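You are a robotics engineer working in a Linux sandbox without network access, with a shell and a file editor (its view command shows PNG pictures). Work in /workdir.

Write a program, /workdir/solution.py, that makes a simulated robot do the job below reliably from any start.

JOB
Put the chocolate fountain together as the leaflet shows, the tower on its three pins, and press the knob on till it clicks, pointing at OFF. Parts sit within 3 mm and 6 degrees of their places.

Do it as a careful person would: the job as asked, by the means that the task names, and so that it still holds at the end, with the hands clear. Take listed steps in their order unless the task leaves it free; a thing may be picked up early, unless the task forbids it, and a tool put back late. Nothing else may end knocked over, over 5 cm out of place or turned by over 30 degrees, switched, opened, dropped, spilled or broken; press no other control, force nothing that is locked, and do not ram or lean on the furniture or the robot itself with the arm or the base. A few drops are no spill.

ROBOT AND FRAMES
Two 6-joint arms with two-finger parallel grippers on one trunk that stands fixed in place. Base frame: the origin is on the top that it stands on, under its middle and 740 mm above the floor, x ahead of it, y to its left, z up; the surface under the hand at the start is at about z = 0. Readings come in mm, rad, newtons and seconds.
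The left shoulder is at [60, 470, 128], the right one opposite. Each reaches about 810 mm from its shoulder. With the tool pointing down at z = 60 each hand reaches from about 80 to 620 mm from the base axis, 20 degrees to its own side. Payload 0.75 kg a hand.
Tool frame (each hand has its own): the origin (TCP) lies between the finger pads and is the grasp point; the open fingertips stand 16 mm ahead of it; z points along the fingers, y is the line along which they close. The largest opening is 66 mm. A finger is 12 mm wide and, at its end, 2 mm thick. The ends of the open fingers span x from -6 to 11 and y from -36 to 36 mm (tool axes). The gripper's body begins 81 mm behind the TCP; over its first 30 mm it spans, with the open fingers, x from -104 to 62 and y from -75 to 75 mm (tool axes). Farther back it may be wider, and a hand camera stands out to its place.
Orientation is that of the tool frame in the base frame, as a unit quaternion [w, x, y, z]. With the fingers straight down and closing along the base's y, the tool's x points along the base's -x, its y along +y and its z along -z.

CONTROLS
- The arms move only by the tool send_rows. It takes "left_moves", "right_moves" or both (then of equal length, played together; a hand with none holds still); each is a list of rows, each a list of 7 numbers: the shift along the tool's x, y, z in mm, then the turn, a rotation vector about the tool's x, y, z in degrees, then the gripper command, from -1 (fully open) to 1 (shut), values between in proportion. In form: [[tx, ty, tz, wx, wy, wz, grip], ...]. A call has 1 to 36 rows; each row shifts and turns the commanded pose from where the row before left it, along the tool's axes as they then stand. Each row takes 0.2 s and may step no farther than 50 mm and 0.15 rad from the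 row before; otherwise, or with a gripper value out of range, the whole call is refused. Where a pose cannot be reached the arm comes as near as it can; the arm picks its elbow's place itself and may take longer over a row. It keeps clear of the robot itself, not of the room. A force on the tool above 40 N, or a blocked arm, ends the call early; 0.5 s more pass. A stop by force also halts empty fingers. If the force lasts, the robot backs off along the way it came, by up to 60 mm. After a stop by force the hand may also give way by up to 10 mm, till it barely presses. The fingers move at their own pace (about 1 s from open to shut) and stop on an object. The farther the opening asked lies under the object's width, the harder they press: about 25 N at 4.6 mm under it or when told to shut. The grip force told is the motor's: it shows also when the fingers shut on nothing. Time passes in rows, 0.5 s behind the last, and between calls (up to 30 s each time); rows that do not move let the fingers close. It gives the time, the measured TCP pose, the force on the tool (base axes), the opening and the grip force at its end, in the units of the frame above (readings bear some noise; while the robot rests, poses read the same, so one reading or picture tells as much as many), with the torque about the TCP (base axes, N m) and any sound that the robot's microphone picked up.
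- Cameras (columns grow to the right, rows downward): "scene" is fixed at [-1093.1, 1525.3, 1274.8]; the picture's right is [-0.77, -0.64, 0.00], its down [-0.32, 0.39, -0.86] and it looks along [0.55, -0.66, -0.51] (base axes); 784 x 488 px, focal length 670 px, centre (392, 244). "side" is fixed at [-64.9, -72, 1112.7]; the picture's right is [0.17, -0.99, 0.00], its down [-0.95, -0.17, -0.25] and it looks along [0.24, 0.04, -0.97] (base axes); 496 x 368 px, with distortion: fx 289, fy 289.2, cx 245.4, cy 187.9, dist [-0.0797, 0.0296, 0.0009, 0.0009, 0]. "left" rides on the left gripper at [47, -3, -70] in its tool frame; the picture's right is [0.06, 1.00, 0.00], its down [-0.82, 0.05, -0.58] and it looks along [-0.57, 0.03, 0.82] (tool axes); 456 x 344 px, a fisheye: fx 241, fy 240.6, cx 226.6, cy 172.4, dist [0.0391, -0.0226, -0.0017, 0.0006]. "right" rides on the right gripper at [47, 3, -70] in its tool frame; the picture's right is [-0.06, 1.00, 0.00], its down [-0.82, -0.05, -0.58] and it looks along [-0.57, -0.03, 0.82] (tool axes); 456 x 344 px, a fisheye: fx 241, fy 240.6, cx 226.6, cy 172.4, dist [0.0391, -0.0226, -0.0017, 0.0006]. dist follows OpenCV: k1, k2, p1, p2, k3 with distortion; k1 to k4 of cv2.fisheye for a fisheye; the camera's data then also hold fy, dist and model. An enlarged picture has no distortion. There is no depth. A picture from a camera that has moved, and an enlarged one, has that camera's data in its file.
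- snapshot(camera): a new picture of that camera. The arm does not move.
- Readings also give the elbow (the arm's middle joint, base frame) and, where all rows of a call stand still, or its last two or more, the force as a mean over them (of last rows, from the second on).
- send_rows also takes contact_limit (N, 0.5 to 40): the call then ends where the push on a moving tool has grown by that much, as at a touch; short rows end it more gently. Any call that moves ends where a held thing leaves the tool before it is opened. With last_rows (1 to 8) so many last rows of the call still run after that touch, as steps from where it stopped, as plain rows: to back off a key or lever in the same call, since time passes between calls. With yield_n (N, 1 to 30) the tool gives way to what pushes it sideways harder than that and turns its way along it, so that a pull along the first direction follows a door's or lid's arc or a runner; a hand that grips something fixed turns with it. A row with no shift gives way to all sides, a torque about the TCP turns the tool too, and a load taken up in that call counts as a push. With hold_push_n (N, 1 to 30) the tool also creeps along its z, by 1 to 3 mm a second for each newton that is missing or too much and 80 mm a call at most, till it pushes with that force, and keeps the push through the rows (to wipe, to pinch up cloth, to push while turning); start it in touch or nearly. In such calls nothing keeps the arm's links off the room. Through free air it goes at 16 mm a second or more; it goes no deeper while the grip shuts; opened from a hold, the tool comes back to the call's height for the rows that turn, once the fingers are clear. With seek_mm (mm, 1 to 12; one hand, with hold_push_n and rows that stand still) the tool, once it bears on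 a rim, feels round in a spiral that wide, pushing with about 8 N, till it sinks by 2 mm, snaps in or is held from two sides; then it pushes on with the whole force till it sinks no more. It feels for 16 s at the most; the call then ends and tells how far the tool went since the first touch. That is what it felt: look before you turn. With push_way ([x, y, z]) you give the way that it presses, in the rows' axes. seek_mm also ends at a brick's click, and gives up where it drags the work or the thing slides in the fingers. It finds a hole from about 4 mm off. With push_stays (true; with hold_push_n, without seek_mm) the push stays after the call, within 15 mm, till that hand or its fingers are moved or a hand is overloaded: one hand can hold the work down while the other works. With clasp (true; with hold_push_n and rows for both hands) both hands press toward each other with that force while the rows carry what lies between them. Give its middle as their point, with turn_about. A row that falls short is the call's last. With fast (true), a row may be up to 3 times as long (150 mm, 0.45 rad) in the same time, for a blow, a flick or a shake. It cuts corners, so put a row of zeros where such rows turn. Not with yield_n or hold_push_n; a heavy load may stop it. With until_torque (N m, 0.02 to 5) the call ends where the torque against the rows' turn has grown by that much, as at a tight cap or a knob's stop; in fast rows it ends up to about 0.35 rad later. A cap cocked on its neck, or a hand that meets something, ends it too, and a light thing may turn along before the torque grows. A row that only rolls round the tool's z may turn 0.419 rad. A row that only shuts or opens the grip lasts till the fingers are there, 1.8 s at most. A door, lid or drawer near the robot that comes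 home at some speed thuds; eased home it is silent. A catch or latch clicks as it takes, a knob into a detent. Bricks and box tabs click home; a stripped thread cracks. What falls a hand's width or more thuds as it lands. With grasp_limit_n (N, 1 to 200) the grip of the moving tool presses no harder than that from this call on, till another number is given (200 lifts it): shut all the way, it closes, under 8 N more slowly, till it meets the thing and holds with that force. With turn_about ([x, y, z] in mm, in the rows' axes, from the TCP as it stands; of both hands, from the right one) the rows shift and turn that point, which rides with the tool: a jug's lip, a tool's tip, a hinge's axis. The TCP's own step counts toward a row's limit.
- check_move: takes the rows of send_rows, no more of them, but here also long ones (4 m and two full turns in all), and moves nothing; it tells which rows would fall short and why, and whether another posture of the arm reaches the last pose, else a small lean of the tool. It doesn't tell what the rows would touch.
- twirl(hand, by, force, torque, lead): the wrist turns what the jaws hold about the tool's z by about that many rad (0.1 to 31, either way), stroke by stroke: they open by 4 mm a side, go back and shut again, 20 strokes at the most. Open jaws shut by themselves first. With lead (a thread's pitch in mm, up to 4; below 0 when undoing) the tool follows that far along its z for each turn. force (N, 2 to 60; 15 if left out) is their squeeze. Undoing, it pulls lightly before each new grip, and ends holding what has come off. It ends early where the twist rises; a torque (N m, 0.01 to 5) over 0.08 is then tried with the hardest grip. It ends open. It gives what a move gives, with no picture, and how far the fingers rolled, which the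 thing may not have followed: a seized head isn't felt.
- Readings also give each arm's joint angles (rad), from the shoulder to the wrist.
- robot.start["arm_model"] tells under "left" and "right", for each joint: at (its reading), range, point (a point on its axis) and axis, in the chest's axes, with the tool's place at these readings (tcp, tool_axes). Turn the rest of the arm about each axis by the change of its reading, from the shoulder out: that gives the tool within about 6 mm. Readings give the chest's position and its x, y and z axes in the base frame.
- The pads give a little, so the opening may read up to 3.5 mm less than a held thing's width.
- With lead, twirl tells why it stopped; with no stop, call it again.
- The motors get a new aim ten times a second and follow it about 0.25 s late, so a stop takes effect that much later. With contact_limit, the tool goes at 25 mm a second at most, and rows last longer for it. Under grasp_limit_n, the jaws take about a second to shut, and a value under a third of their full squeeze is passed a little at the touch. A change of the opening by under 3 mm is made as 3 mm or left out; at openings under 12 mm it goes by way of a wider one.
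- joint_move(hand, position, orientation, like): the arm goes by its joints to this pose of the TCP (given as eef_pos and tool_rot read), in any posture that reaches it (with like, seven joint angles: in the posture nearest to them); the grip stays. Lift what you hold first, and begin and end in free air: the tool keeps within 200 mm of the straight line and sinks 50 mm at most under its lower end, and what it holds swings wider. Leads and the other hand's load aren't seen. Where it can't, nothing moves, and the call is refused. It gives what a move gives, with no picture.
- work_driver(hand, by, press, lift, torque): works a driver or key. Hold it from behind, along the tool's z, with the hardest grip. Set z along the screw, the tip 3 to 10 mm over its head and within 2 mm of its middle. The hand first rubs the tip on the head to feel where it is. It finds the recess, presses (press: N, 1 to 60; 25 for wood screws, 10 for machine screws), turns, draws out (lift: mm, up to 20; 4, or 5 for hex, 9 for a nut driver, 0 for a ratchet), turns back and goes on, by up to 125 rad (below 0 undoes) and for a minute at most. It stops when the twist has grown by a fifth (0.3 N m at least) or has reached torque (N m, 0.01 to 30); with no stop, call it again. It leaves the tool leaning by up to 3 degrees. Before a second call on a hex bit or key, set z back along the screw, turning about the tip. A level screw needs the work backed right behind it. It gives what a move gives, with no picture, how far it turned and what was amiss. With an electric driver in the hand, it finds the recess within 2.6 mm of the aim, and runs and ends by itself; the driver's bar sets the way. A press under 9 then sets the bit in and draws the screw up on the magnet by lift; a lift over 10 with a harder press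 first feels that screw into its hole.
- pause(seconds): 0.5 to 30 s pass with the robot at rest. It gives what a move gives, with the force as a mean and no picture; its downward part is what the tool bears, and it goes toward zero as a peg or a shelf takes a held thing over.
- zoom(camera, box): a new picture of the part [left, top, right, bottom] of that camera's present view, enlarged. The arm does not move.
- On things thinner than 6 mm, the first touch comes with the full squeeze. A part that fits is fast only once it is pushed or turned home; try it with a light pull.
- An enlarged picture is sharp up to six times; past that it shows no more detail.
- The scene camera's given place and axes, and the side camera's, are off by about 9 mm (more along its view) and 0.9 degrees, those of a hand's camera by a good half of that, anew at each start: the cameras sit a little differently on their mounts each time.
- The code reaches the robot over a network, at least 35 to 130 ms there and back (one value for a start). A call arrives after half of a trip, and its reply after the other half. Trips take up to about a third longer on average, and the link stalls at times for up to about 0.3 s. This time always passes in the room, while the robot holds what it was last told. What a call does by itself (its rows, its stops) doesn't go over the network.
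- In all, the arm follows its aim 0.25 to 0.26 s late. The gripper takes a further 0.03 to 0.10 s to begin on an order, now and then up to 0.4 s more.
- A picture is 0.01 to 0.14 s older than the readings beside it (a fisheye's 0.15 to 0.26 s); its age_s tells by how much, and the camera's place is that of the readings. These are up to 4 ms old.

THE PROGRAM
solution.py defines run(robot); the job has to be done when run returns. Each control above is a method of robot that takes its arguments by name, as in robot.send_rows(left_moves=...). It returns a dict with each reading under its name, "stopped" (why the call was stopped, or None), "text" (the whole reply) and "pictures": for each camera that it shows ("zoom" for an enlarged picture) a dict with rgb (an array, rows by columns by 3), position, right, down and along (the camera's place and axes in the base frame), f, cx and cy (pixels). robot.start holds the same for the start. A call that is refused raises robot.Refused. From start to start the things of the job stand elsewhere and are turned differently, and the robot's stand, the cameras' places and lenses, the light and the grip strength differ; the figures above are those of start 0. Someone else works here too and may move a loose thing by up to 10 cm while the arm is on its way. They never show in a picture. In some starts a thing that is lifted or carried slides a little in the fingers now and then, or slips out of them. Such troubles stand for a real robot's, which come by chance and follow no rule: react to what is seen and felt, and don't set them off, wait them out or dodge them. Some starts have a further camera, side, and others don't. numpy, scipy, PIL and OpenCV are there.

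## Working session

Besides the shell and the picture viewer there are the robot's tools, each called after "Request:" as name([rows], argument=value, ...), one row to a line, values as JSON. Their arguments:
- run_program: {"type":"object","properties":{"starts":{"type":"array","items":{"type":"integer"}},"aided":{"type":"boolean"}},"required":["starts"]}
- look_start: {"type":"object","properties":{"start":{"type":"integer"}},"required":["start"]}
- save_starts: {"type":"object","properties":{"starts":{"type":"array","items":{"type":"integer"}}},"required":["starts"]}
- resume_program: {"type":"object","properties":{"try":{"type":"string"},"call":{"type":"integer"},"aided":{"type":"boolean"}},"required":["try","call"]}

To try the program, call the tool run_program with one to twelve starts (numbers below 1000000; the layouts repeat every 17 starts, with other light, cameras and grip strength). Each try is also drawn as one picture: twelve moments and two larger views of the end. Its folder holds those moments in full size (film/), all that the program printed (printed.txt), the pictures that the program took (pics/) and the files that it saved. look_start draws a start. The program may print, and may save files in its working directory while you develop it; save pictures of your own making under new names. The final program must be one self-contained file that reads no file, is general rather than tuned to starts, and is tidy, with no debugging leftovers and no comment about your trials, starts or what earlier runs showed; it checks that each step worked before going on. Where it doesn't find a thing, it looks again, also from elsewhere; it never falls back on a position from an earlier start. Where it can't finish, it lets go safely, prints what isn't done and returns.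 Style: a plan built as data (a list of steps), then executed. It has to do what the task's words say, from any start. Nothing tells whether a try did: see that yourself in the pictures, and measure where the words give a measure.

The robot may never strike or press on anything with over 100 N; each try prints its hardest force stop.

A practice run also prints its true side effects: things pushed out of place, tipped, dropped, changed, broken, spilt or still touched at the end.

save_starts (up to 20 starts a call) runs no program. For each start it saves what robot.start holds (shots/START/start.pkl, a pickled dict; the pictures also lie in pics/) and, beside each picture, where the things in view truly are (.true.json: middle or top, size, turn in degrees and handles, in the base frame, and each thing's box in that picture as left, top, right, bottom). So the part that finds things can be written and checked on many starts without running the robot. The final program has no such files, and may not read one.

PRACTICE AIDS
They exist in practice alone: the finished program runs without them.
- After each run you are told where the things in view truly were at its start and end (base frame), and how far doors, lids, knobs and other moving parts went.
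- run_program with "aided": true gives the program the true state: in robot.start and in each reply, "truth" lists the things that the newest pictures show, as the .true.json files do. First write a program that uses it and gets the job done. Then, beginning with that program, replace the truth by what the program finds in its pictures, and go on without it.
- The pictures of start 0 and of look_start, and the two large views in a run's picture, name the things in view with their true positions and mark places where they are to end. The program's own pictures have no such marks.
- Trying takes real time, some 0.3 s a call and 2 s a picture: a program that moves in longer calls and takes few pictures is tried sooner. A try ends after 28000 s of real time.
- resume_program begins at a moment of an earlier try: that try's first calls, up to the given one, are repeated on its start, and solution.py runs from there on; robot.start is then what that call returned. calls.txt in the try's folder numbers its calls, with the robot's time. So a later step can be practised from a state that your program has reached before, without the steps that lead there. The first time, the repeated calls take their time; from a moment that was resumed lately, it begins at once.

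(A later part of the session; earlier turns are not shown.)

```bash
cd /workdir; ls; ls src dev old | head -150; cat /tmp/a.txt | tail -20; ps aux | grep python | head
```

```text
build.py
dev
old
pics
runs
shots
solution.py
src
start0
v
dev:
__pycache__
armdata.pkl
b2.py
bench.py
calib.py
calib2.py
common.py
common2.py
ed.py
f.py
kin.py
l.sh
m.py
mock.py
over.py
over_inject.py
over_topple.py
p1.py
rig.py
run.py
s.sh
sheet.py
spot2.py
t1.py
t10.py
t11.py
t12.py
t13.py
t14.py
t15.py
t16.py
t17.py
t18.py
t19.py
t2.py
t20.py
t21.py
t22.py
t23.py
t24.py
t25.py
t26.py
t27.py
t3.py
t30.py
t31.py
t32.py
t4.py
t40.py
t41.py
t42.py
t43.py
t44.py
t45.py
t46.py
t47.py
t48.py
t49.py
t5.py
t50.py
t51.py
t6.py
t7.py
t8.py
t9.py

old:
final_033.py
final_048.py
k_grasps.py
m_plan.py
n_worker0.py
src_029
src_031
src_033
src_041
src_044
src_048
src_050

src:
a_geometry.py
b_shapes.py
c_parts.py
d_pictures.py
e_arm.py
f_world.py
g_motion.py
h_planning.py
i_spotting.py
j_eyes.py
k_plan.py
m_grasps.py
n_worker.py
z_run.py
spot basin standing 0.750482 [301.03 273.57   0.  ] [0. 0. 1.]
spot tower standing 0.7676489 [583.76 177.71   0.  ] [0. 0. 1.]
spot leaflet standing 0.8898154 [ 524. -270.    0.] [0. 0. 1.]
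spot large tier standing 0.7708432 [ 240.87 -160.93    0.  ] [0. 0. 1.]
spot middle tier standing 0.8869291 [ 389.91 -214.46    0.  ] [0. 0. 1.]
spot small tier standing 0.6976143 [ 130.   -334.96    0.  ] [0. 0. 1.]
spot crown standing 0.626701 [ 445.81 -336.26    0.  ] [0. 0. 1.]
spot auger standing 0.9161846 [450.97 176.7   12.  ] [0. 0. 1.]
spot knob standing 0.573884 [106.1  147.01   0.  ] [0. 0. 1.]
35 030_start314 [1 3 2 6 4 4 8 5 4 4] 
agent    13083  0.0  0.0   4320  2656 ?        S    03:20   0:00 grep python
```

```bash
cd /workdir; cat dev/t51.py; cat src/d_pictures.py; diff -r src old/src_048
```

```text
"""stress test of the survey: other arm errors, worse pictures"""
from common2 import *
import os
from t50 import runs
def replay(run,rng,scale):
    s=int(run.split('start')[1]); d=f'/workdir/runs/{run}/pics/'
    R=Mock(s%17); W=World(); A=Arms(R,W); E=Eyes(R,W,A)
    mount={h:W.local[h+' camera'].copy() for h in SIDES}
    delta={h:scale*rng.normal(size=6)*np.sqrt(np.diag(JOINT_ERRORS)) for h in SIDES}
    files=sorted(f for f in os.listdir(d) if f.endswith('.png') and not f.startswith('000'))[:10]
    shots=[]; gain=rng.uniform(0.6,1.2)*rng.uniform(0.93,1.07,3); blur=rng.uniform(0.1,1.0); grain=rng.uniform(0,4)
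    for k,f in enumerate(files):
        side=f[4:-4]; p=loadpic(d+f)
        p['rgb']=np.clip(cv2.GaussianBlur(p['rgb'].astype(np.float32),(0,0),blur)*gain+rng.normal(size=p['rgb'].shape)*grain,0,255).astype(np.uint8)
        W.move_arm(side,solve_joints(inv(A.shoulder[side])@campose(p)@inv(mount[side]))+delta[side])
        sh=Shot(side,dict(W.joints),Picture(p))
        if k%5==4: E.find_fingers(sh); W.move_arm(side,HOME.copy())
        else: shots.append(sh)
    return W,A,E,shots
def survey(E,shots):
    f={'base':E.spot_base(shots)}
    f.update({n:E.spot(shots,n) for n in G['SURVEY_ORDER']})
    return [f[n] for n in SURVEY_ORDER]
SURVEY_ORDER=["basin", "tower", "base", "leaflet", "large tier", "middle tier", "small tier", "crown", "auger", "knob"]
if __name__=='__main__':
  part,scale=int(sys.argv[1]),float(sys.argv[2]); which=range(part,len(runs),2) if len(sys.argv)<4 else [int(a) for a in sys.argv[3:]]
  if len(sys.argv)==4: G['log']=lambda *a,**k: print(*[f'{x:.2f}' if isinstance(x,float) else x for x in a])
  for k in which:
    r=runs[k]; W,A,E,shots=replay(r,np.random.default_rng(k+int(os.environ.get('SEED',0))),scale)
    found=survey(E,shots); T=truth(int(r.split('start')[1])); T['leaflet']=T['leaflet']@frame((-96.5,0,0))
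    err=np.array([norm(W.pose(n)[:2,3]-T[NM.get(n,n)][:2,3]) if ok else -1 for n,ok in zip(SURVEY_ORDER,found)])
    print(k,r,np.round(err).astype(int),'BAD' if np.delete(err,3).max()>25 or err[3]>40 else 'miss' if err.min()<0 else '',flush=True)
# ----------------------------------------------------------------------------------------------
# Pictures, and fitting a shape's edges to them
# ----------------------------------------------------------------------------------------------

PIXEL_CENTRE = 0.5
EDGE_HALF = 0.12    # the slope at which an edge counts by half


class Picture:
    """One picture with its lens. Points are given in the camera's frame."""

    def __init__(self, data):
        self.rgb = np.ascontiguousarray(data["rgb"])
        self.size = np.array(self.rgb.shape[1::-1])
        self.f = np.array([data["f"], data.get("fy", data["f"])])
        self.centre = np.array([data["cx"], data["cy"]]) - PIXEL_CENTRE
        self.bend = data["dist"] if data.get("model") == "fisheye" else None
        self.levels = {}

    def project(self, points):
        points = np.atleast_2d(points)
        if self.bend is None:
            return points[:, :2] / np.maximum(points[:, 2:], 1e-3) * self.f + self.centre
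        r = norm(points[:, :2], axis=1) + 1e-9
        angle = np.arctan2(r, points[:, 2]).clip(0, 1.5)
        bent = angle * np.polyval([*self.bend[::-1], 1], angle ** 2)
        return points[:, :2] * (bent / r)[:, None] * self.f + self.centre

    def holds(self, pixels, margin=3):
        inside = ((pixels >= margin) & (pixels <= self.size - 1 - margin)).all(1)
        return inside if self.bend is None else inside & (norm((pixels - self.centre) / self.f, axis=1) < 1.05)

    def slopes(self, level):
        """The colour slopes at 1 / 2**level of the size, with their direction as a doubled angle."""
        if level not in self.levels:
            image = np.sqrt(self.rgb.astype(np.float32) + 4)
            for _ in range(level):
                image = cv2.pyrDown(image)
            image = cv2.GaussianBlur(image, (0, 0), 0.9 if level == 0 else 0.5)
            gx, gy = (cv2.Sobel(image, cv2.CV_32F, *order, scale=0.125) for order in ((1, 0), (0, 1)))
            self.levels[level] = np.dstack([(gx * gx - gy * gy).sum(2), (2 * gx * gy).sum(2)])
        return self.levels[level]

    def edge_profiles(self, level, pixels, normals, reach):
        """How much of an edge there is at each step along the normals."""
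        steps = np.arange(-reach, reach + 1)[None, :, None]
        line = pixels[:, None] / 2 ** level + steps * normals[:, None]
        tangents = normals[:, None, ::-1] * [-1, 1]
        slopes = sum(cv2.remap(self.slopes(level), (line + k * tangents).astype(np.float32), None, cv2.INTER_LINEAR)
                     for k in (-1.5, 0, 1.5)) / 3
        doubled = np.column_stack([normals[:, 0] ** 2 - normals[:, 1] ** 2, 2 * normals[:, 0] * normals[:, 1]])
        return np.sqrt(np.maximum((slopes * doubled[:, None]).sum(2), 0))


def clearness(slope):
    return slope ** 2 / (slope ** 2 + EDGE_HALF ** 2)


def hidden(shape, pose, points):
    """Which points of the camera's frame a shape at this pose hides from the camera."""
    back = inv(pose)
    local = apply(back, points)
    return np.any([solid.hides(back[:3, 3], local) for solid in shape], axis=0)


class Outline:
    """The edges of a shape that one picture should show, with the shape at a pose in the camera's frame."""

    def __init__(self, picture, shape, pose, others, spacing=5):
        self.picture = picture
        eye = inv(pose)[:3, 3]
        step = np.clip(spacing * norm(eye) / picture.f[0], 0.8, 8)
        points, tangents, outward = (np.vstack(a) for a in zip(*(solid.edges(eye, step) for solid in shape)))
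        seen = apply(pose, points)
        keep = (seen[:, 2] > 15) & picture.holds(picture.project(seen))
        points, tangents, lifted = points[keep], tangents[keep], apply(pose, points + 0.12 * outward)[keep]
        keep = np.ones(len(points), bool)
        for other, other_pose in [(shape, pose), *others]:
            keep[keep] = ~hidden(other, other_pose, lifted[keep])
        self.points, self.tangents = points[keep], tangents[keep]

    def pixels(self, pose):
        return self.picture.project(apply(pose, self.points))

    def normals(self, pose):
        along = unit(self.picture.project(apply(pose, self.points + 0.05 * self.tangents)) - self.pixels(pose))
        return along[:, ::-1] * [-1, 1]

    def rates(self, pose):
        """How the pixels move with each of the pose's six freedoms."""
        pixels = self.pixels(pose)
        return np.dstack([(self.pixels(pose @ nudge(1e-4 * e)) - pixels) / 1e-4 for e in np.eye(6)])

    def find_edges(self, pose, level, reach):
        """Offsets (pixels) and weights of the edges that cross each point's normal."""
        profile = self.picture.edge_profiles(level, self.pixels(pose), self.normals(pose), reach + 1)
        before, here, after = profile[:, :-2], profile[:, 1:-1], profile[:, 2:]
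        peak = (here > before) & (here >= after)
        fine = 0.5 * (before - after) / np.minimum(before - 2 * here + after, -1e-9)
        return (np.arange(-reach, reach + 1) + np.where(peak, fine, 0)) * 2 ** level, peak * clearness(here)

    def shifts(self, pose, level, reach, count):
        """The shifts across the picture, up to some pixels, at which the outline meets most edges."""
        slopes = self.picture.slopes(level)
        reach = int(reach / 2 ** level) + 1
        pad = reach + 2
        pixels = np.round(self.pixels(pose) / 2 ** level).astype(int) + pad
        normals = self.normals(pose)
        bins = np.round(np.arctan2(normals[:, 1], normals[:, 0]) / np.pi * 12).astype(int) % 12
        score = np.zeros((2 * reach + 1,) * 2, np.float32)
        for b in np.unique(bins):
            doubled = np.float32([np.cos(b * np.pi / 6), np.sin(b * np.pi / 6)])
            across = np.maximum(slopes @ doubled - 0.5 * norm(slopes, axis=2), 0)
            answer = np.pad(across / (across + 2 * EDGE_HALF ** 2), pad, constant_values=0.1)
            for u, v in pixels[bins == b]:
                score += answer[v - reach:v + reach + 1, u - reach:u + reach + 1]
        v, u = np.nonzero(score >= cv2.dilate(score, np.ones((5, 5))))
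        best = np.argsort(-score[v, u])[:count]
        best = best[score[v, u][best] >= 0.75 * score.max()]
        return (np.column_stack([u, v])[best] - reach) * 2.0 ** level


class Fit:
    """A shape's pose in the camera's frame, drawn from a guess with a spread onto the edges of a picture."""

    def __init__(self, picture, shape, guess, spread, others=(), pose=None):
        self.picture, self.shape, self.others = picture, shape, others
        self.guess, self.prior = guess, inv(spread + np.diag([1e-4] * 3 + [1e-8] * 3))
        self.pose = guess if pose is None else pose
        self.information = np.zeros((6, 6))
        self.pull = np.zeros(6)
        self.match, self.count = 0.0, 0

    def settle(self, widths):
        """Draws the outline to edges within ever smaller widths (pixels)."""
        for width in widths:
            level = int(np.clip(np.log2(width / 1.5), 0, 3))
            outline = Outline(self.picture, self.shape, self.pose, self.others, 5 if level == 0 else 8)
            if len(outline.points) < 6:
                self.match, self.count = 0.0, 0
                return self
            rates = np.einsum("nik,ni->nk", outline.rates(self.pose), outline.normals(self.pose))
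            offsets, weights = outline.find_edges(self.pose, level, int(3 * width / 2 ** level) + 2)
            strayed = six_of(inv(self.guess) @ self.pose)
            change = np.zeros(6)
            for _ in range(6):
                near = weights * np.exp(-0.5 * ((offsets - (rates @ change)[:, None]) / width) ** 2)
                total = near.sum(1)
                aim = (near * offsets).sum(1) / (total + 1e-9)
                trust = total / (total + 0.25) / (2 * width) ** 2
                self.information = rates.T @ (rates * trust[:, None])
                pull = rates.T @ (trust * aim)
                change = np.linalg.solve(self.information + self.prior, pull - self.prior @ strayed)
            self.pull = pull - self.information @ change
            self.pose = self.pose @ nudge(change)
            self.match, self.count = near.max(1).mean(), len(near)
        return self

    def surprise(self):
        strayed = six_of(inv(self.guess) @ self.pose)
        return strayed @ self.prior @ strayed

    def merit(self):
        return self.match - 0.01 * self.surprise()


def fit_shape(picture, shape, guess, spread, others=(), tries=3):
    """The best fit near a guess: shifts across the picture are searched, the rest is drawn in."""
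    outline = Outline(picture, shape, guess, others, 6)
    if len(outline.points) < 6:
        return Fit(picture, shape, guess, spread, others)
    rates = outline.rates(guess)
    shift_rate = rates.mean(0)
    shift_spread = shift_rate @ spread @ shift_rate.T + np.eye(2)
    gain = spread @ shift_rate.T @ inv(shift_spread)
    rest = spread - gain @ shift_rate @ spread
    across = np.einsum("nik,ni->nk", rates, outline.normals(guess))
    blur = np.sqrt(np.einsum("nk,kl,nl->n", across, rest, across).mean())
    extent = outline.pixels(guess).std(0).max()
    level = int(np.clip(np.log2(min(max(blur, 1), extent / 8) + 1e-3), 0, 3))
    reach = min(3 * np.sqrt(np.linalg.eigvalsh(shift_spread)[-1]) + 2, 200)
    widths = [w for w in (12, 8, 5, 3.3, 2.2) if w <= max(1.5 * 2 ** level, min(blur, extent / 8), 2.2)] + [1.5, 1.1]
    sight = np.pad(inv(guess)[:3, 3], (0, 3)) / norm(guess[:3, 3]) ** 2
    scale_spread = np.sqrt(sight @ rest @ sight)
    fits = []
    for shift, nearer in product(outline.shifts(guess, level, reach, tries), (0, -1.3, 1.3) if scale_spread > 0.03 else (0,)):
        pose = guess @ nudge(gain @ shift + nearer * rest @ sight / scale_spread)
        missing = outline.pixels(guess).mean(0) + shift - outline.pixels(pose).mean(0)
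        fits.append(Fit(picture, shape, guess, spread, others, pose @ nudge(gain @ missing)).settle(widths))
    return max(fits, key=lambda fit: fit.match - 0.002 * fit.surprise()).settle([1.1])
diff -r src/d_pictures.py old/src_048/d_pictures.py
163,165d162
<     def merit(self):
<         return self.match - 0.01 * self.surprise()
< 
183,184d179
<     sight = np.pad(inv(guess)[:3, 3], (0, 3)) / norm(guess[:3, 3]) ** 2
<     scale_spread = np.sqrt(sight @ rest @ sight)
186,187c181,182
<     for shift, nearer in product(outline.shifts(guess, level, reach, tries), (0, -1.3, 1.3) if scale_spread > 0.03 else (0,)):
<         pose = guess @ nudge(gain @ shift + nearer * rest @ sight / scale_spread)
---
>     for shift in outline.shifts(guess, level, reach, tries):
>         pose = guess @ nudge(gain @ shift)
diff -r src/i_spotting.py old/src_048/i_spotting.py
48,49c48
<     least_yellow = np.clip(0.6 * np.percentile(yellow * (light > 4), 90), 0.15, 0.4)
<     woody = (red > 0.12) & (red < 0.6) & (yellow > least_yellow) & (light > 4)
---
>     woody = (red > 0.12) & (red < 0.6) & (yellow > 0.4) & (light > 4)
diff -r src/j_eyes.py old/src_048/j_eyes.py
12d11
< FIRST_MATCH = 0.55      # while the arms' errors are not known yet, a false fit would do more harm
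14d12
< FARTHEST = 550.0        # from farther off, other edges may pass for a thing's
30,33d27
< def evidence(fit):
<     return fit.count * (fit.merit() - FIRST_MATCH)
< 
< 
90,91c84
<         least = GOOD_MATCH if self.world.surveyed else FIRST_MATCH
<         good = fit.merit() > least and fit.count >= 20 and fit.surprise() < 25
---
>         good = fit.match > GOOD_MATCH and fit.count >= 20 and fit.surprise() < 25
227c220,221
<             self.refine(shots, name)
---
>             for shot in self.in_each(sorted(shots, key=lambda shot: self.slant(shot, name))):
>                 self.measure(name, shot.side, shot.picture)
230,250c224
<     def spot_base(self, shots):
<         """Finds the base and, by it, how the arms err. Till then the pictures do not agree, so it starts from the best one."""
<         options = []
<         for shot in self.in_each(shots):
<             pose = spot_part([self.view(shot, "base")], "base", standing, 1)[1]
<             self.world.put("base", None, pose, ON_TABLE)
<             options.append((evidence(self.fit("base", shot.side, shot.picture)), pose))
<             log("alone", shot.side, pose[:3, 3], np.degrees(yaw_of(pose)), options[-1][0])
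<         self.world.put("base", None, max(options, key=lambda option: option[0])[1], 4 * ON_TABLE)
<         return self.refine(shots, "base")
< 
<     def refine(self, shots, name):
<         """Measures a thing in earlier pictures, always in the most convincing one next; tells whether any was good."""
<         left, good = [shot for shot in shots if self.distance(shot, name) < FARTHEST], False
<         while left:
<             best = left.pop(np.argmax([evidence(self.fit(name, shot.side, shot.picture)) for shot in self.in_each(left)]))
<             for shot in self.in_each([best]):
<                 good |= self.measure(name, shot.side, shot.picture)
<         return good
< 
<     def distance(self, shot, name):
---
>     def slant(self, shot, name):
diff -r src/n_worker.py old/src_048/n_worker.py
9c9
< SURVEY_ORDER = ["basin", "tower", "leaflet", "large tier", "middle tier", "small tier", "crown", "auger", "knob"]
---
> SURVEY_ORDER = ["basin", "tower", "base", "leaflet", "large tier", "middle tier", "small tier", "crown", "auger", "knob"]
67,68d66
<         if not self.eyes.spot_base(shots):
<             self.search("base", earlier_shots=shots)
```

```bash
cd /workdir; sed -n 1,140p src/i_spotting.py; cat dev/t50.py | head -30; ls /tmp/*.txt
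```

```text
# ----------------------------------------------------------------------------------------------
# Spotting things: each cell of the table is scored by how well a thing standing there fits the pictures
# ----------------------------------------------------------------------------------------------

CELL = 6.0
CELLS = np.mgrid[-100:850:CELL, -750:750:CELL, 0:1].transpose(1, 2, 3, 0)[:, :, 0]
GOOD_SCORE = 0.42

# How a standing part looks from afar: its colour, its radii at some heights, and how vague that outline is.
Look = namedtuple("Look", "colour rings blur")
LOOKS = {
    "base": Look("red", [(72, 14), (62, 57)], 7),
    "basin": Look("pale", [(54, 0), (86, 34)], 5),
    "auger": Look("pale", [(9, z) for z in range(10, 158, 18)], 8),
    "tower": Look("brown", [(40, 2), *((27 - z / 15, z) for z in range(46, 170, 15))], 7),
    "large tier": Look("pale", [(62, 0), (25, 38)], 5),
    "middle tier": Look("pale", [(50, 0), (22, 34)], 5),
    "small tier": Look("pale", [(39, 0), (19, 30)], 5),
    "crown": Look("brown", [(19, 0), (29, 28)], 5),
    "knob": Look("pale", [(15, 0), (15, 17)], 5),
}


def standing(name):
    """The poses over a cell in which a part stands."""
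    return [frame(STAND_HEIGHT * (name == "auger") * UP)]


def lying(name):
    """The poses in which a part lies on its side, with its middle over a cell."""
    (low_radius, low), *_, (high_radius, high) = LOOKS[name].rings
    pose = frame(axes=rot_y(np.pi / 2 + np.arctan2(low_radius - high_radius, high - low))) @ frame(-(low + high) / 2 * UP)
    return [upright(-part_balls(name, pose)[:, 2].min() * UP, yaw) @ pose for yaw in around(36)]


def ramp(values, low, high):
    return np.clip((values - low) / (high - low), 0, 1).astype(np.float32)


def grown(image, pixels):
    return cv2.dilate(image.astype(np.float32), cv2.getStructuringElement(cv2.MORPH_ELLIPSE, (2 * pixels + 1,) * 2))


def colours(rgb):
    """How much the pixels have of each colour, judged against the table's wood, which takes out light and cast."""
    logs = np.log(cv2.GaussianBlur(rgb.astype(np.float32), (0, 0), 1.0) + 8)
    red, yellow, light = logs[..., 0] - logs[..., 1], logs[..., 1] - logs[..., 2], logs[..., 0]
    least_yellow = np.clip(0.6 * np.percentile(yellow * (light > 4), 90), 0.15, 0.4)
    woody = (red > 0.12) & (red < 0.6) & (yellow > least_yellow) & (light > 4)
    wood = [np.median(a[woody]) for a in (red, yellow, light)] if woody.sum() > 500 else [0.33, 0.7, 5.0]
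    red, yellow, light = red / wood[0], yellow / wood[1], light - wood[2]
    pale = ramp((red + 2 * yellow) / 3, 0.9, 0.1) * ramp(light, -1.2, -0.7)
    body = ramp(red - yellow, 0.5, 1.5) * ramp(light, -1.3, -0.7)
    return {"pale": pale, "red": np.maximum(body, pale * grown(body, 12)),      # the red base has a pale top
            "brown": ramp(light, -0.25, -0.9) * ramp(red, 0.3, 0.9) * ramp(yellow - red, 0.3, -0.1),
            "wood": ramp(yellow, 0.35, 0.6) * ramp(light, -1.2, -0.9) * ramp(red - yellow, 1, 0.5)}


def silhouette(picture, blocks, pose):
    mask = np.zeros(picture.rgb.shape[:2], np.uint8)
    for block in blocks:
        corners = apply(pose, block.corners)
        if (corners[:, 2] > 1).any():
            halfway = (corners[:, None] + corners[None, ::max(1, len(corners) // 8)]).reshape(-1, 3) / 2
            pixels = picture.project(np.vstack([corners, halfway])).clip(-3000, 3000)
            cv2.fillConvexPoly(mask, cv2.convexHull(pixels.round().astype(np.int32)), 1)
    return mask


def outline(look, sights):
    """Points of a part's outline and their normals, by side (each has its opposite), line of sight and number."""
    radii, heights = np.transpose(look.rings)
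    flanks = np.arange(1, len(radii) - 1)
    turns = np.concatenate([around(16)[:8], 0 * flanks])[:, None]
    across = unit(np.cross(sights, UP))[:, None]
    normals = np.cos(turns) * across + np.sin(turns) * np.cross(across, sights[:, None])
    normals = np.array([normals, -normals])
    ring = (norm(normals[..., :2], axis=-1, keepdims=True) * radii + normals[..., 2:] * heights).argmax(-1)
    ring[..., 8:] = flanks
    return unit(normals * [1, 1, 0]) * radii[ring, None] + heights[ring, None] * UP, normals


class View:
    """A picture of the table with its camera's pose; only its clear pixels count."""

    def __init__(self, picture, camera, covered):
        self.picture, self.camera, self.colours = picture, camera, colours(picture.rgb)
        pixels = np.indices(covered.shape)[::-1].reshape(2, -1).T
        self.clear = (1 - grown(covered, 4)) * picture.holds(pixels, 1).reshape(covered.shape)

    def read(self, points, image):
        """An image's values at points of the base frame, and whether they are clear."""
        pixels = self.picture.project(apply(inv(self.camera), points.reshape(-1, 3))).clip(0, self.picture.size - 1)
        u, v = pixels.round().astype(int).T
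        return image[v, u].reshape(points.shape[:-1]), self.clear[v, u].reshape(points.shape[:-1])

    def scores(self, look, rest):
        """By cell: the contrast along the outline of a part resting there, and the weight of that finding."""
        colour, middles = self.colours[look.colour], CELLS + apply(rest, np.mean(look.rings, axis=0)[1] * UP)
        near, shown = self.read(middles, grown(colour, 14))
        tried, scores = (near > 0.3) & (shown > 0), np.zeros_like(shown)
        edges, normals = outline(look, unit(middles[tried] - self.camera[:3, 3]) @ rest[:3, :3])
        edges, normals = apply(rest, edges), normals @ rest[:3, :3].T
        inner, inner_clear = self.read(CELLS[tried][:, None] + edges - look.blur * normals, colour)
        outer, outer_clear = self.read(CELLS[tried][:, None] + edges + look.blur * normals, colour)
        seen = inner_clear * outer_clear
        contrast = np.where(seen, np.clip((inner - outer) / 0.4, -1, 1), 1)
        contrast = 0.3 * contrast + 0.7 * np.minimum(contrast, contrast[::-1])
        scores[tried] = (seen * contrast).sum((0, 2)) / (seen.sum((0, 2)) + 1e-6)
        shown[tried] = seen.mean((0, 2)) ** 2
        return scores, shown * np.minimum(1, 450 / norm(middles - self.camera[:3, 3], axis=-1)) ** 2


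def spot_part(views, name, rests, free):
    """The score and pose at the free cell on which the views agree best; each of them may be off by a few cells."""
    options = []
    for rest in rests(name):
        findings = [view.scores(LOOKS[name], rest) for view in views]
        weights = 0.3 + sum(grown(weight, 3) for _, weight in findings)
        options.append((free * sum(grown(scores * weight, 3) for scores, weight in findings) / weights, findings, rest))
    agreed, findings, rest = max(options, key=lambda option: option[0].max())
    near = norm(CELLS - CELLS.reshape(-1, 3)[agreed.argmax()], axis=-1) < 6 * CELL
    sharp = cv2.GaussianBlur(sum(scores.clip(0) ** 2 * weight for scores, weight in findings), (0, 0), 1.5)
    place = np.average(CELLS[near], 0, sharp[near] ** 4 + 1e-12)
    yaw = panel_turn(views, place) if name == "base" else 0
    return agreed.max(), upright(place, yaw) @ rest


def panel_turn(views, place):
    """The turn of the base, by where its red panel sticks out."""
    yaws = around(120)
    points = np.array([apply(upright(place, yaw), np.mgrid[-140:-89:10, -30:31:10, 25:26].reshape(3, -1).T) for yaw in yaws])
    red, clear = np.transpose([view.read(points, view.colours["red"]) for view in views], (1, 2, 0, 3))
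    return yaws[((red * clear).sum((1, 2)) / (clear.sum((1, 2)) + 20)).argmax()]


def spot_leaflet(views):
    """The leaflet's foot: a pale strip of its width where no picture shows wood, with wood before and beside it."""
    wood, pale = (np.max([np.prod(view.read(CELLS, view.colours[colour]), axis=0) for view in views], axis=0)
                  for colour in ("wood", "pale"))
"""statistics of the survey's fits"""
from t49 import *
runs=[]
for r in sorted(os.listdir('/workdir/runs')):
    d=f'/workdir/runs/{r}/pics'
    if int(r[:3])<20 or not os.path.isdir(d): continue
    f=sorted(x for x in os.listdir(d) if x.endswith('.png') and not x.startswith('000'))[:10]
    if [x[4:-4] for x in f]==['right']*5+['left']*5 and int(f[0][:3])<10 and int(f[-1][:3])<32: runs.append(r)
if __name__=='__main__':
  out=[]
  for r in runs[int(sys.argv[1])::2]:
    W,A,E,shots=replay(r); rec=[]
    def log(*a,fit=None,**k):
        if a[0]=='measure' and fit.count: rec.append((a[1],a[2],a[3],fit,dict(W.joints)))
    G['log']=log
    found=[E.spot(shots,n) for n in SURVEY_ORDER]
    now=dict(W.joints)
    for n,side,good,fit,j in rec:
        E.recall(j); P=W.pose(n,side+' camera'); o=Outline(fit.picture,fit.shape,fit.pose,fit.others)
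        if len(o.points)<3: continue
        off=np.abs(((o.pixels(P)-o.pixels(fit.pose))*o.normals(fit.pose)).sum(1)).mean()
        out.append((r,n,side,good,fit.match,fit.count,fit.surprise(),norm(P[:3,3]),norm(W.pose(n)[:2,3]-W.pose(side)[:2,3]),off))
    T=truth(int(r.split('start')[1]))
    err=[norm(W.pose(n)[:2,3]-T[NM.get(n,n)][:2,3]) if ok else -1 for n,ok in zip(SURVEY_ORDER,found) if n!='leaflet']
    print(r,np.round(err).astype(int),np.degrees(W.joint_errors['right']).round(1),flush=True)
  pickle.dump(out,open(f'/tmp/t50_{sys.argv[1]}.pkl','wb'))
/tmp/a.txt
/tmp/b.txt
/tmp/mc_a.txt
/tmp/mc_b.txt
/tmp/o1.txt
/tmp/o2.txt
/tmp/t43.txt
/tmp/t50_0.txt
/tmp/t50_1.txt
/tmp/t51a_0.txt
/tmp/t51a_1.txt
```

```bash
cd /workdir; sed -i 's/woody = (red > 0.12) \& (red < 0.6)/woody = (red > 0.06) \& (red < 0.6)/' src/i_spotting.py; grep -n "woody =" src/i_spotting.py; cat dev/common2.py | head -30; cd dev; export OMP_NUM_THREADS=1; (SEED=2000 python t51.py 0 0.6 > /tmp/t51b_0.txt 2>&1 &) ; (SEED=2000 python t51.py 1 0.6 > /tmp/t51b_1.txt 2>&1 &); sleep 5; cat /tmp/t51b_0.txt
```

```text
49:    woody = (red > 0.06) & (red < 0.6) & (yellow > least_yellow) & (light > 4)
from common import *
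from mock import Mock
G=load(*[f.split('/')[-1][:-3] for f in sorted(glob.glob('/workdir/src/[a-y]_*.py'))]); G['log']=lambda *a,**k:None; globals().update(G)
NM={'large tier':'large','middle tier':'middle','small tier':'small'}
def layout(s):
    T=truth(s); T['leaflet']=T['leaflet']@frame((-96.5,0,0))
    R=Mock(s%17); W=World(); A=Arms(R,W); W.surveyed=True
    for n in BULKS: W.put(n,None,T[NM.get(n,n)],ON_TABLE)
    return W
```

```bash
cd /workdir; cat src/n_worker.py src/k_plan.py src/z_run.py
```

```text
# ----------------------------------------------------------------------------------------------
# Doing the job
# ----------------------------------------------------------------------------------------------

SURVEY = {"right": [(260, -90), (400, -130), (260, -320), (100, -200)],
          "left": [(380, 150), (480, 330), (280, 420), (150, 220)]}
FAR_PLACES = {"right": [(520, -250), (400, -500), (100, -520), (-50, -200)],
              "left": [(600, 200), (600, 520), (350, 620), (20, 200)]}
SURVEY_ORDER = ["basin", "tower", "leaflet", "large tier", "middle tier", "small tier", "crown", "auger", "knob"]
# The slants in degrees and the distances from which things are looked at, the best liked first.
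VIEWS = {"auger": ((55, 45, 65), (240, 280)), "tower": ((35, 45, 25), (260, 300)), "base": ((35, 45, 25), (300, 340)),
         "flat": ((25, 35, 15, 45), (230, 270)), "seated": ((60, 50, 70, 40), (240, 280, 330, 390)),
         "fountain": ((60, 50, 70, 40), (330, 380, 430)), "table": ((20, 10, 30, 40, 50), (430, 380, 480))}
IN_HAND = spread_of([0.8, 0.8, 0.8], [1.0, 1.0, 1.5])
LET_GO = spread_of(1.5, [1.5, 1.5, 4])
SEATED = spread_of([0.7, 0.7, 0.3], [0.4, 0.4, 60])
ROUNDS = 12


class Worker:
    def __init__(self, robot):
        self.robot, self.world = robot, World()
        self.arms = Arms(robot, self.world)
        self.eyes = Eyes(robot, self.world, self.arms)
        self.unsure = {"base", *FOLD}       # the parts that need a close look before they are used
        self.grasp = None                   # that of the hand which is at a part or holds it
        self.tries_with_grasp = 0

    # Going and looking

    def room(self, side, **options):
        return Room(self.world, side, self.arms.gap(side), **options)

    def go(self, side, joints, pace=35):
        self.arms.regain_aim(side)
        if np.abs(joints - self.world.joints[side]).max() > 0.03:
            self.arms.swing(side, self.room(side).route(joints), pace)

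    def free_hands(self, point):
        """The empty hands, the nearer to a point first."""
        free = [side for side in SIDES if side not in (self.world.parent.get(name) for name in HOLDS)]
        return sorted(free, key=lambda side: norm(self.world.pose(side + " shoulder")[:2, 3] - point[:2]))

    def go_to_look(self, side, viewpoints):
        """Brings an empty hand to the first of some viewpoints that it can get to; tells whether there was one."""
        for joints in islice(viewpoints, 3):
            with suppress(Trouble):
                self.go(side, joints)
                return True
        return False

    def look_down(self, side, point):
        """A picture of the table around a point, in a list that is empty if there is no place to take it from."""
        self.go(OTHER[side], HOME if self.world.surveyed else self.world.joints[OTHER[side]])
        viewpoints = self.room(side).viewpoints(np.array([*point[:2], 0.0]), *VIEWS["table"], 260)
        return [self.eyes.shoot(side)] if self.go_to_look(side, viewpoints) else []

    def survey(self):
        shots = []
        for side in SIDES:
            self.arms.regain_aim(side)
        for side, points in SURVEY.items():
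            own = [shot for point in points for shot in self.look_down(side, point)]
            self.eyes.find_fingers(self.eyes.shoot(side))
            self.go(side, HOME)
            shots += own
        if not self.eyes.spot_base(shots):
            self.search("base", earlier_shots=shots)
        missing = [name for name in SURVEY_ORDER if not self.eyes.spot(shots, name)]
        log("missing", missing)
        for name in missing:
            self.search(name, earlier_shots=shots)
            self.unsure.add(name)
        self.world.surveyed = True

    def examine(self, name):
        """Takes close looks at a part where it is thought to be; tells whether it is there."""
        middle, radius = bounds(name)
        target = apply(self.world.pose(name), middle)
        kind, bearing, looks = "seated" if self.world.parent[name] else name if name in VIEWS else "flat", None, 0
        if self.world.lies(name):
            kind, bearing = "flat", heading(np.cross(self.world.pose(name)[:3, 2], UP))
        for side in self.free_hands(target) * 2:
            if looks < 2:
                self.go(OTHER[side], HOME)
                if self.go_to_look(side, self.room(side).viewpoints(target, *VIEWS[kind], radius + 25, bearing)):
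                    bearing, looks = heading(target - self.world.pose(side + " camera")[:3, 3]), looks + 1
                    if self.eyes.recognise(name, side):
                        self.unsure.discard(name)
                        return True
        return False

    def search(self, name, first_places=(), earlier_shots=()):
        """Looks all over the table for a thing, and closely wherever it seems to be, at ever fainter signs."""
        places = [(side, place) for place in first_places for side in self.free_hands(place)]
        places += [(side, point) for points in (FAR_PLACES, SURVEY) for side in self.free_hands(UP) for point in points[side]]
        may_lie = self.world.surveyed and name not in ("base", "basin")
        for _ in range(2):
            shots, ruled_out = list(earlier_shots), {standing: [], lying: []} if may_lie else {standing: []}
            for side, point in places:
                shots += self.look_down(side, point)
                for rests in ruled_out:
                    used = shots if rests is standing else shots[-2:]
                    if used and self.eyes.spot(used, name, rests, GOOD_SCORE * 0.98 ** len(used), ruled_out[rests]):
                        ruled_out[rests].append(self.place_of(name))
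                        if not self.world.surveyed or self.examine(name):
                            return
        raise LookupError(f"the {name} is not to be found")

    def place_of(self, name):
        """The point of the table under the middle of a thing's axis."""
        return apply(self.world.pose(name), bounds(name)[0] * UP) * [1, 1, 0]

    def find(self, name):
        if name in self.unsure and not self.examine(name):
            self.search(name, [self.place_of(name)])

    def forget(self, name):
        """Has a part looked at anew, its turn included."""
        self.unsure.add(name)
        self.eyes.keyed.discard(name)

    def off_seat(self, step):
        """A part's shift (mm), lean and turn (degrees) from the nearest of its seats."""
        pose = inv(frame(step.seat)) @ self.world.pose(step.part, step.onto)
        turn = 0 if step.turns == ANY else abs(wrap(yaw_of(pose), 2 * np.pi / step.turns))
        return pose[:3, 3], np.degrees(lean_of(pose)), np.degrees(turn)

    def seated(self, step):
        shift, lean, turn = self.off_seat(step)
        if step.clicks:
            return self.arms.clicked and self.world.parent[step.part] == step.onto and turn < 4.5
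        return self.world.parent[step.part] == step.onto and norm(shift) < 2.8 and lean < 4 and turn < 5.5

    # Taking a part

    def sight(self, name, side):
        if not self.eyes.measure(name, side, self.eyes.portrait(side, name)):
            self.unsure.add(name)
            raise Trouble(f"the {name} is not where it was")

    def grip(self, name, grasp):
        side = grasp.side

        def tool():
            return self.world.pose(name) @ grasp.pose

        away = behind if self.world.parent[name] else hover
        self.go(OTHER[side], HOME)
        self.go(side, self.world.joints_for(side, away(tool())))
        self.arms.open_to(side, grasp.opening)
        self.sight(name, side)
        self.grasp, self.tries_with_grasp = grasp, 0
        self.arms.glide(side, tool() + 0.35 * (away(tool()) - tool()))
        self.sight(name, side)
        self.arms.glide(side, tool(), 4)
        self.arms.trim(side, tool(), PAD, 0.7, 3)
        self.sight(name, side)
        self.arms.trim(side, tool(), PAD, 1.2, 2)
        self.arms.set_grip(side, SHUT)
        log("gap", name, self.arms.gap(side), grasp.width)
        if not -4.5 < self.arms.gap(side) - grasp.width < 2:
            raise Trouble(f"the fingers missed the {name}")
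        self.world.hang(name, side)
        self.world.loosen(name, IN_HAND)

    def lift(self, step):
        """Raises the held part till it is free of the fountain or well over the table."""
        side, shift = self.grasp.side, self.off_seat(step)[0]
        if not self.fast(step):
            lowest = part_balls(step.part, self.world.pose(step.part))[:, 2].min()
            rise = step.height - shift[2] if norm(shift[:2]) < 30 else min(LIFT, LIFT + 15 - lowest)
            self.arms.glide(side, shifted(self.world.pose(side), max(rise, 0) * UP), 5)
        self.eyes.track(step.part, side, self.eyes.portrait(side, step.part))

    def fast(self, step):
        """Whether the part has clicked home; from then on it can only be turned."""
        return step.clicks and self.arms.clicked

    # Setting it down

    def set_down(self, step, move):
        name, side, other = step.part, move.grasp.side, OTHER[move.grasp.side]
        height, gates = (step.height, step.gates) if move.onto else (LIFT, ())
        marks = [move.onto] + [each.part for each in PLAN[:PLAN.index(step)] if each.onto == move.onto == "tower"][-1:]
        sides = [side]

        def tool_at(height, twist=0.0):
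            return self.world.pose(move.onto) @ move.seat @ upright(height * UP, twist) @ inv(self.world.local[name])

        def over_seat():
            return (inv(move.seat) @ self.world.pose(name, move.onto))[2, 3]

        def look():
            return self.eyes.watch(name, marks if move.onto else [], sides)

        def pass_gate(gate, twist):
            if not 0 < over_seat() - gate < 15:
                self.arms.glide(side, tool_at(gate + 5, twist))
                look()
            self.arms.trim(side, tool_at(gate + 3, twist), self.world.local[name][:3, 3], 0.5, 5)
            log("at gate", six_of(inv(move.seat) @ self.world.pose(name, move.onto)) * ROW_UNITS)
            for depth in (4, 7):
                if over_seat() > gate - 3:
                    self.arms.glide(side, tool_at(gate - depth, twist), 2, 0)
            look()
            if over_seat() > gate - 2.5:
                self.arms.seek(side, 6, 3)
                look()
                self.arms.regain_aim(side)
            if over_seat() > gate - 2.5:
                return False
            self.world.turn(name, spun(-twist))
            return True

        def first():
            return behind(tool_at(0)) if step.clicks and move.onto else tool_at(height)

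        postures = self.check_hold(name, first(), tool_at(0))
        if norm(self.arms.miss(side, first(), PAD)) > 20:
            self.go(other, HOME)
            self.go(side, postures[0], 25)
        if move.onto and self.post_watcher(other, step, postures):
            sides.append(other)
        seen = look()
        self.check_hold(name, tool_at(0), *(tool_at(gate + 5) for gate in gates))
        self.tries_with_grasp += 1
        if move.onto and not seen:
            self.unsure.add(move.onto)
            raise Trouble(f"the {name} and the {move.onto} are not seen together")
        for gate in gates:
            if over_seat() > gate - 2.5 and not any(pass_gate(gate, twist) for twist in rad(step.twists)):
                raise Trouble(f"the {name} does not go down")
        for depth in (0.5, 3):
            if over_seat() > 1:
                self.arms.glide(side, tool_at(-depth), 4, 0)
        look()
        if step.clicks and move.onto:
            self.press(side)
        elif move.onto and over_seat() > 2:
            self.arms.push(side, 5)
            look()
            if over_seat() > 2.5:
                raise Trouble(f"the {name} does not go home")
        self.let_go(name, move.onto)
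        if not look():
            self.unsure.add(name)

    def check_hold(self, name, *tools):
        """The postures for some poses of the working hand, which a part that has slid may put out of its reach."""
        grasp = self.grasp
        postures = [self.world.joints_for(grasp.side, tool) for tool in tools]
        spare = self.room(grasp.side, other_postures=[HOME]).working_room(postures, grasp.opening) - grasp.room
        log("hold", name, spare, min(leeway(joints).min() for joints in postures))
        if spare < -6 or min(leeway(joints).min() for joints in postures) < -OVERREACH:
            raise Trouble(f"the {name} has slid too far in the fingers")
        return postures

    def post_watcher(self, side, step, working_postures):
        """Brings the free hand's camera to where it sees the seat from the side."""
        target = apply(self.world.pose(step.onto), np.add(step.seat, (step.gates[-1] + 10) * UP))
        bearing = heading(links(working_postures[-1])[2][:3, 2])
        room = self.room(side, other_postures=working_postures)
        return self.go_to_look(side, room.viewpoints(target, *VIEWS["seated"], 100, bearing))

    def press(self, side):
        for force in (17, 21, 25, 29):
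            if not self.arms.clicked:
                self.arms.push(side, force)
        if not self.arms.clicked:
            raise Trouble("the knob does not click")

    def turn_home(self, step):
        """Turns the gripped knob about its shaft till it points at OFF."""
        name, side = step.part, self.grasp.side
        for _ in range(3):
            self.eyes.watch(name, [step.onto], [side])
            pose, error = self.world.pose(name), yaw_of(self.world.pose(name, step.onto))
            log("turning", np.degrees(error))
            if abs(error) > rad(1):
                self.arms.glide(side, pose @ spun(-error) @ inv(self.world.local[name]), 4, 0)
        self.let_go(name, step.onto)
        self.unsure.add(name)

    def let_go(self, name, onto):
        side = self.grasp.side
        self.arms.regain_aim(side)
        self.world.hang(name, onto)
        self.world.loosen(name, LET_GO)
        self.leave(behind if onto else hover)

    def leave(self, away):
        side = self.grasp.side
        self.arms.open_to(side, self.grasp.opening)
        self.grasp = None
        self.arms.glide(side, away(self.world.pose(side)))

    # Steps, and trouble on the way

    def back_off(self, step):
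        """Brings the working hand clear after trouble. A part that it still holds stays in it."""
        if self.grasp is None:
            return
        name, side = step.part, self.grasp.side
        self.arms.take(self.robot.pause(seconds=1))
        self.arms.regain_aim(side)
        if self.world.parent[name] != side:
            self.unsure.add(name)
            self.leave(hover)
        elif self.arms.gap(side) > self.grasp.width / 2:
            self.lift(step)
        else:
            log("LOST", name, self.world.pose(name)[:3, 3], self.arms.gap(side))
            shift = self.off_seat(step)[0]
            onto, place = (step.onto, step.seat) if norm(shift[:2]) < 15 else (None, self.place_of(name))
            self.world.put(name, onto, upright(place), spread_of([8, 8, 4], [4, 4, 0.1]))
            self.forget(name)
            self.leave(hover)

    def advance(self, step, tried):
        """One move of a part toward its seat; tells whether it was there already."""
        name = step.part
        self.find(step.onto)
        self.find(name)
        if self.seated(step):
            self.world.learn(name, step.onto, upright(step.seat, yaw_of(self.world.local[name])), inv(SEATED))
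            return True
        stuck = bool(self.grasp) and self.tries_with_grasp > 1
        anew = stuck or name in FOLD and name not in self.eyes.keyed
        move = Chooser(self.world, step, self.grasp, tried).choose(by_table=anew)
        tried += [pose @ move.grasp.pose for pose in (self.world.pose(name), self.world.pose(move.onto) @ move.seat)]
        log("move", name, move.grasp.side, move.cost, move.onto, move.seat[:3, 3], (self.world.pose(name) @ move.grasp.pose)[:3, 2])
        if self.grasp is None:
            self.grip(name, move.grasp)
            self.lift(step)
        if self.fast(step):
            self.turn_home(step)
        else:
            self.set_down(step, move)
        if anew and not move.onto:
            self.forget(name)
        return False

    def carry_out(self, step):
        troubled, tried = False, []
        for _ in range(ROUNDS):
            try:
                if troubled:
                    self.back_off(step)
                    troubled = False
                if self.advance(step, tried):
                    return
            except (Trouble, self.robot.Refused) as trouble:
                print(f"{step.part}: {trouble}")
                log("TROUBLE", trouble)
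                troubled = True
        raise Trouble(f"the {step.part} does not come to its place")

    def inspect(self):
        """A last look at the whole fountain; tells the steps that have come undone."""
        for step in PLAN:
            self.world.loosen(step.part, spread_of(1, 1))
        target = apply(self.world.pose("base"), (-30, 0, 130))
        for side in self.free_hands(target):
            if self.go_to_look(side, self.room(side).viewpoints(target, *VIEWS["fountain"], 170, 0.0)):
                picture = self.eyes.close_up(side, target, 150)
                for name in ("base", *(step.part for step in PLAN)):
                    self.eyes.measure(name, side, picture)
                break
        log("inspect", [np.hstack(self.off_seat(step)).round(1).tolist() for step in PLAN])
        return [step for step in PLAN if not self.seated(step)]

    def retire(self, to_do):
        """Lets go of what is still held, on the table or else where it comes to bear, and brings both hands clear."""
        for step in to_do[:1] * 2:
            with suppress(Trouble, self.robot.Refused):
                self.back_off(step)
                if self.grasp:
                    self.set_down(step, Chooser(self.world, step, self.grasp).set_aside())
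        if self.grasp:
            with suppress(Trouble, self.robot.Refused):
                for _ in range(4):
                    self.arms.seek(self.grasp.side, 3, 1)
                self.let_go(to_do[0].part, None)
        for side in SIDES * 2:
            with suppress(Trouble, self.robot.Refused):
                self.go(side, HOME)
# ----------------------------------------------------------------------------------------------
# The leaflet's steps
# ----------------------------------------------------------------------------------------------

# A part goes onto another at a seat, in one of so many turns. It comes straight down from a height over
# the seat. At each gate (also a height) a hole meets what goes into it; there it is tried with one twist
# (degrees) after another till it sinks. Some parts are pressed till they click.
Step = namedtuple("Step", "part onto seat turns height gates twists clicks", defaults=((0, 0), False))
ANY = 36
PLAN = [
    Step("basin", "base", (0, 0, 61.8), 3, 40, (28.6, 10.4)),
    Step("auger", "base", (0, 0, 72.0), 4, 30, (18.2,), twists=(0, 0, 7, -7, 14, -14)),
    Step("tower", "basin", (0, 0, 11.9), 3, 169, (158.4, 14)),
    Step("large tier", "tower", (0, 0, 38.1), ANY, 136, (103.6, 37.9)),
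    Step("middle tier", "tower", (0, 0, 80.0), ANY, 98, (65.7, 34)),
    Step("small tier", "tower", (0, 0, 118.0), ANY, 64, (31.7,)),
    Step("crown", "tower", (0, 0, 154), ANY, 24, (12,)),
    Step("knob", "base", (*SHAFT[:2], 30.3), 1, 22, (11.3,), clicks=True),
]


def seats(step):
    return [upright(step.seat, yaw) for yaw in around(step.turns)]
def run(robot):
    worker = Worker(robot)
    to_do = list(PLAN)
    try:
        worker.survey()
        while to_do:
            worker.carry_out(to_do[0])
            to_do.pop(0)
        to_do = worker.inspect()
    except Exception as error:
        print(f"Giving up: {error}")
    worker.retire(to_do)
    print("Not in place: " + ", ".join(step.part for step in to_do) if to_do else "The fountain is put together.")
```

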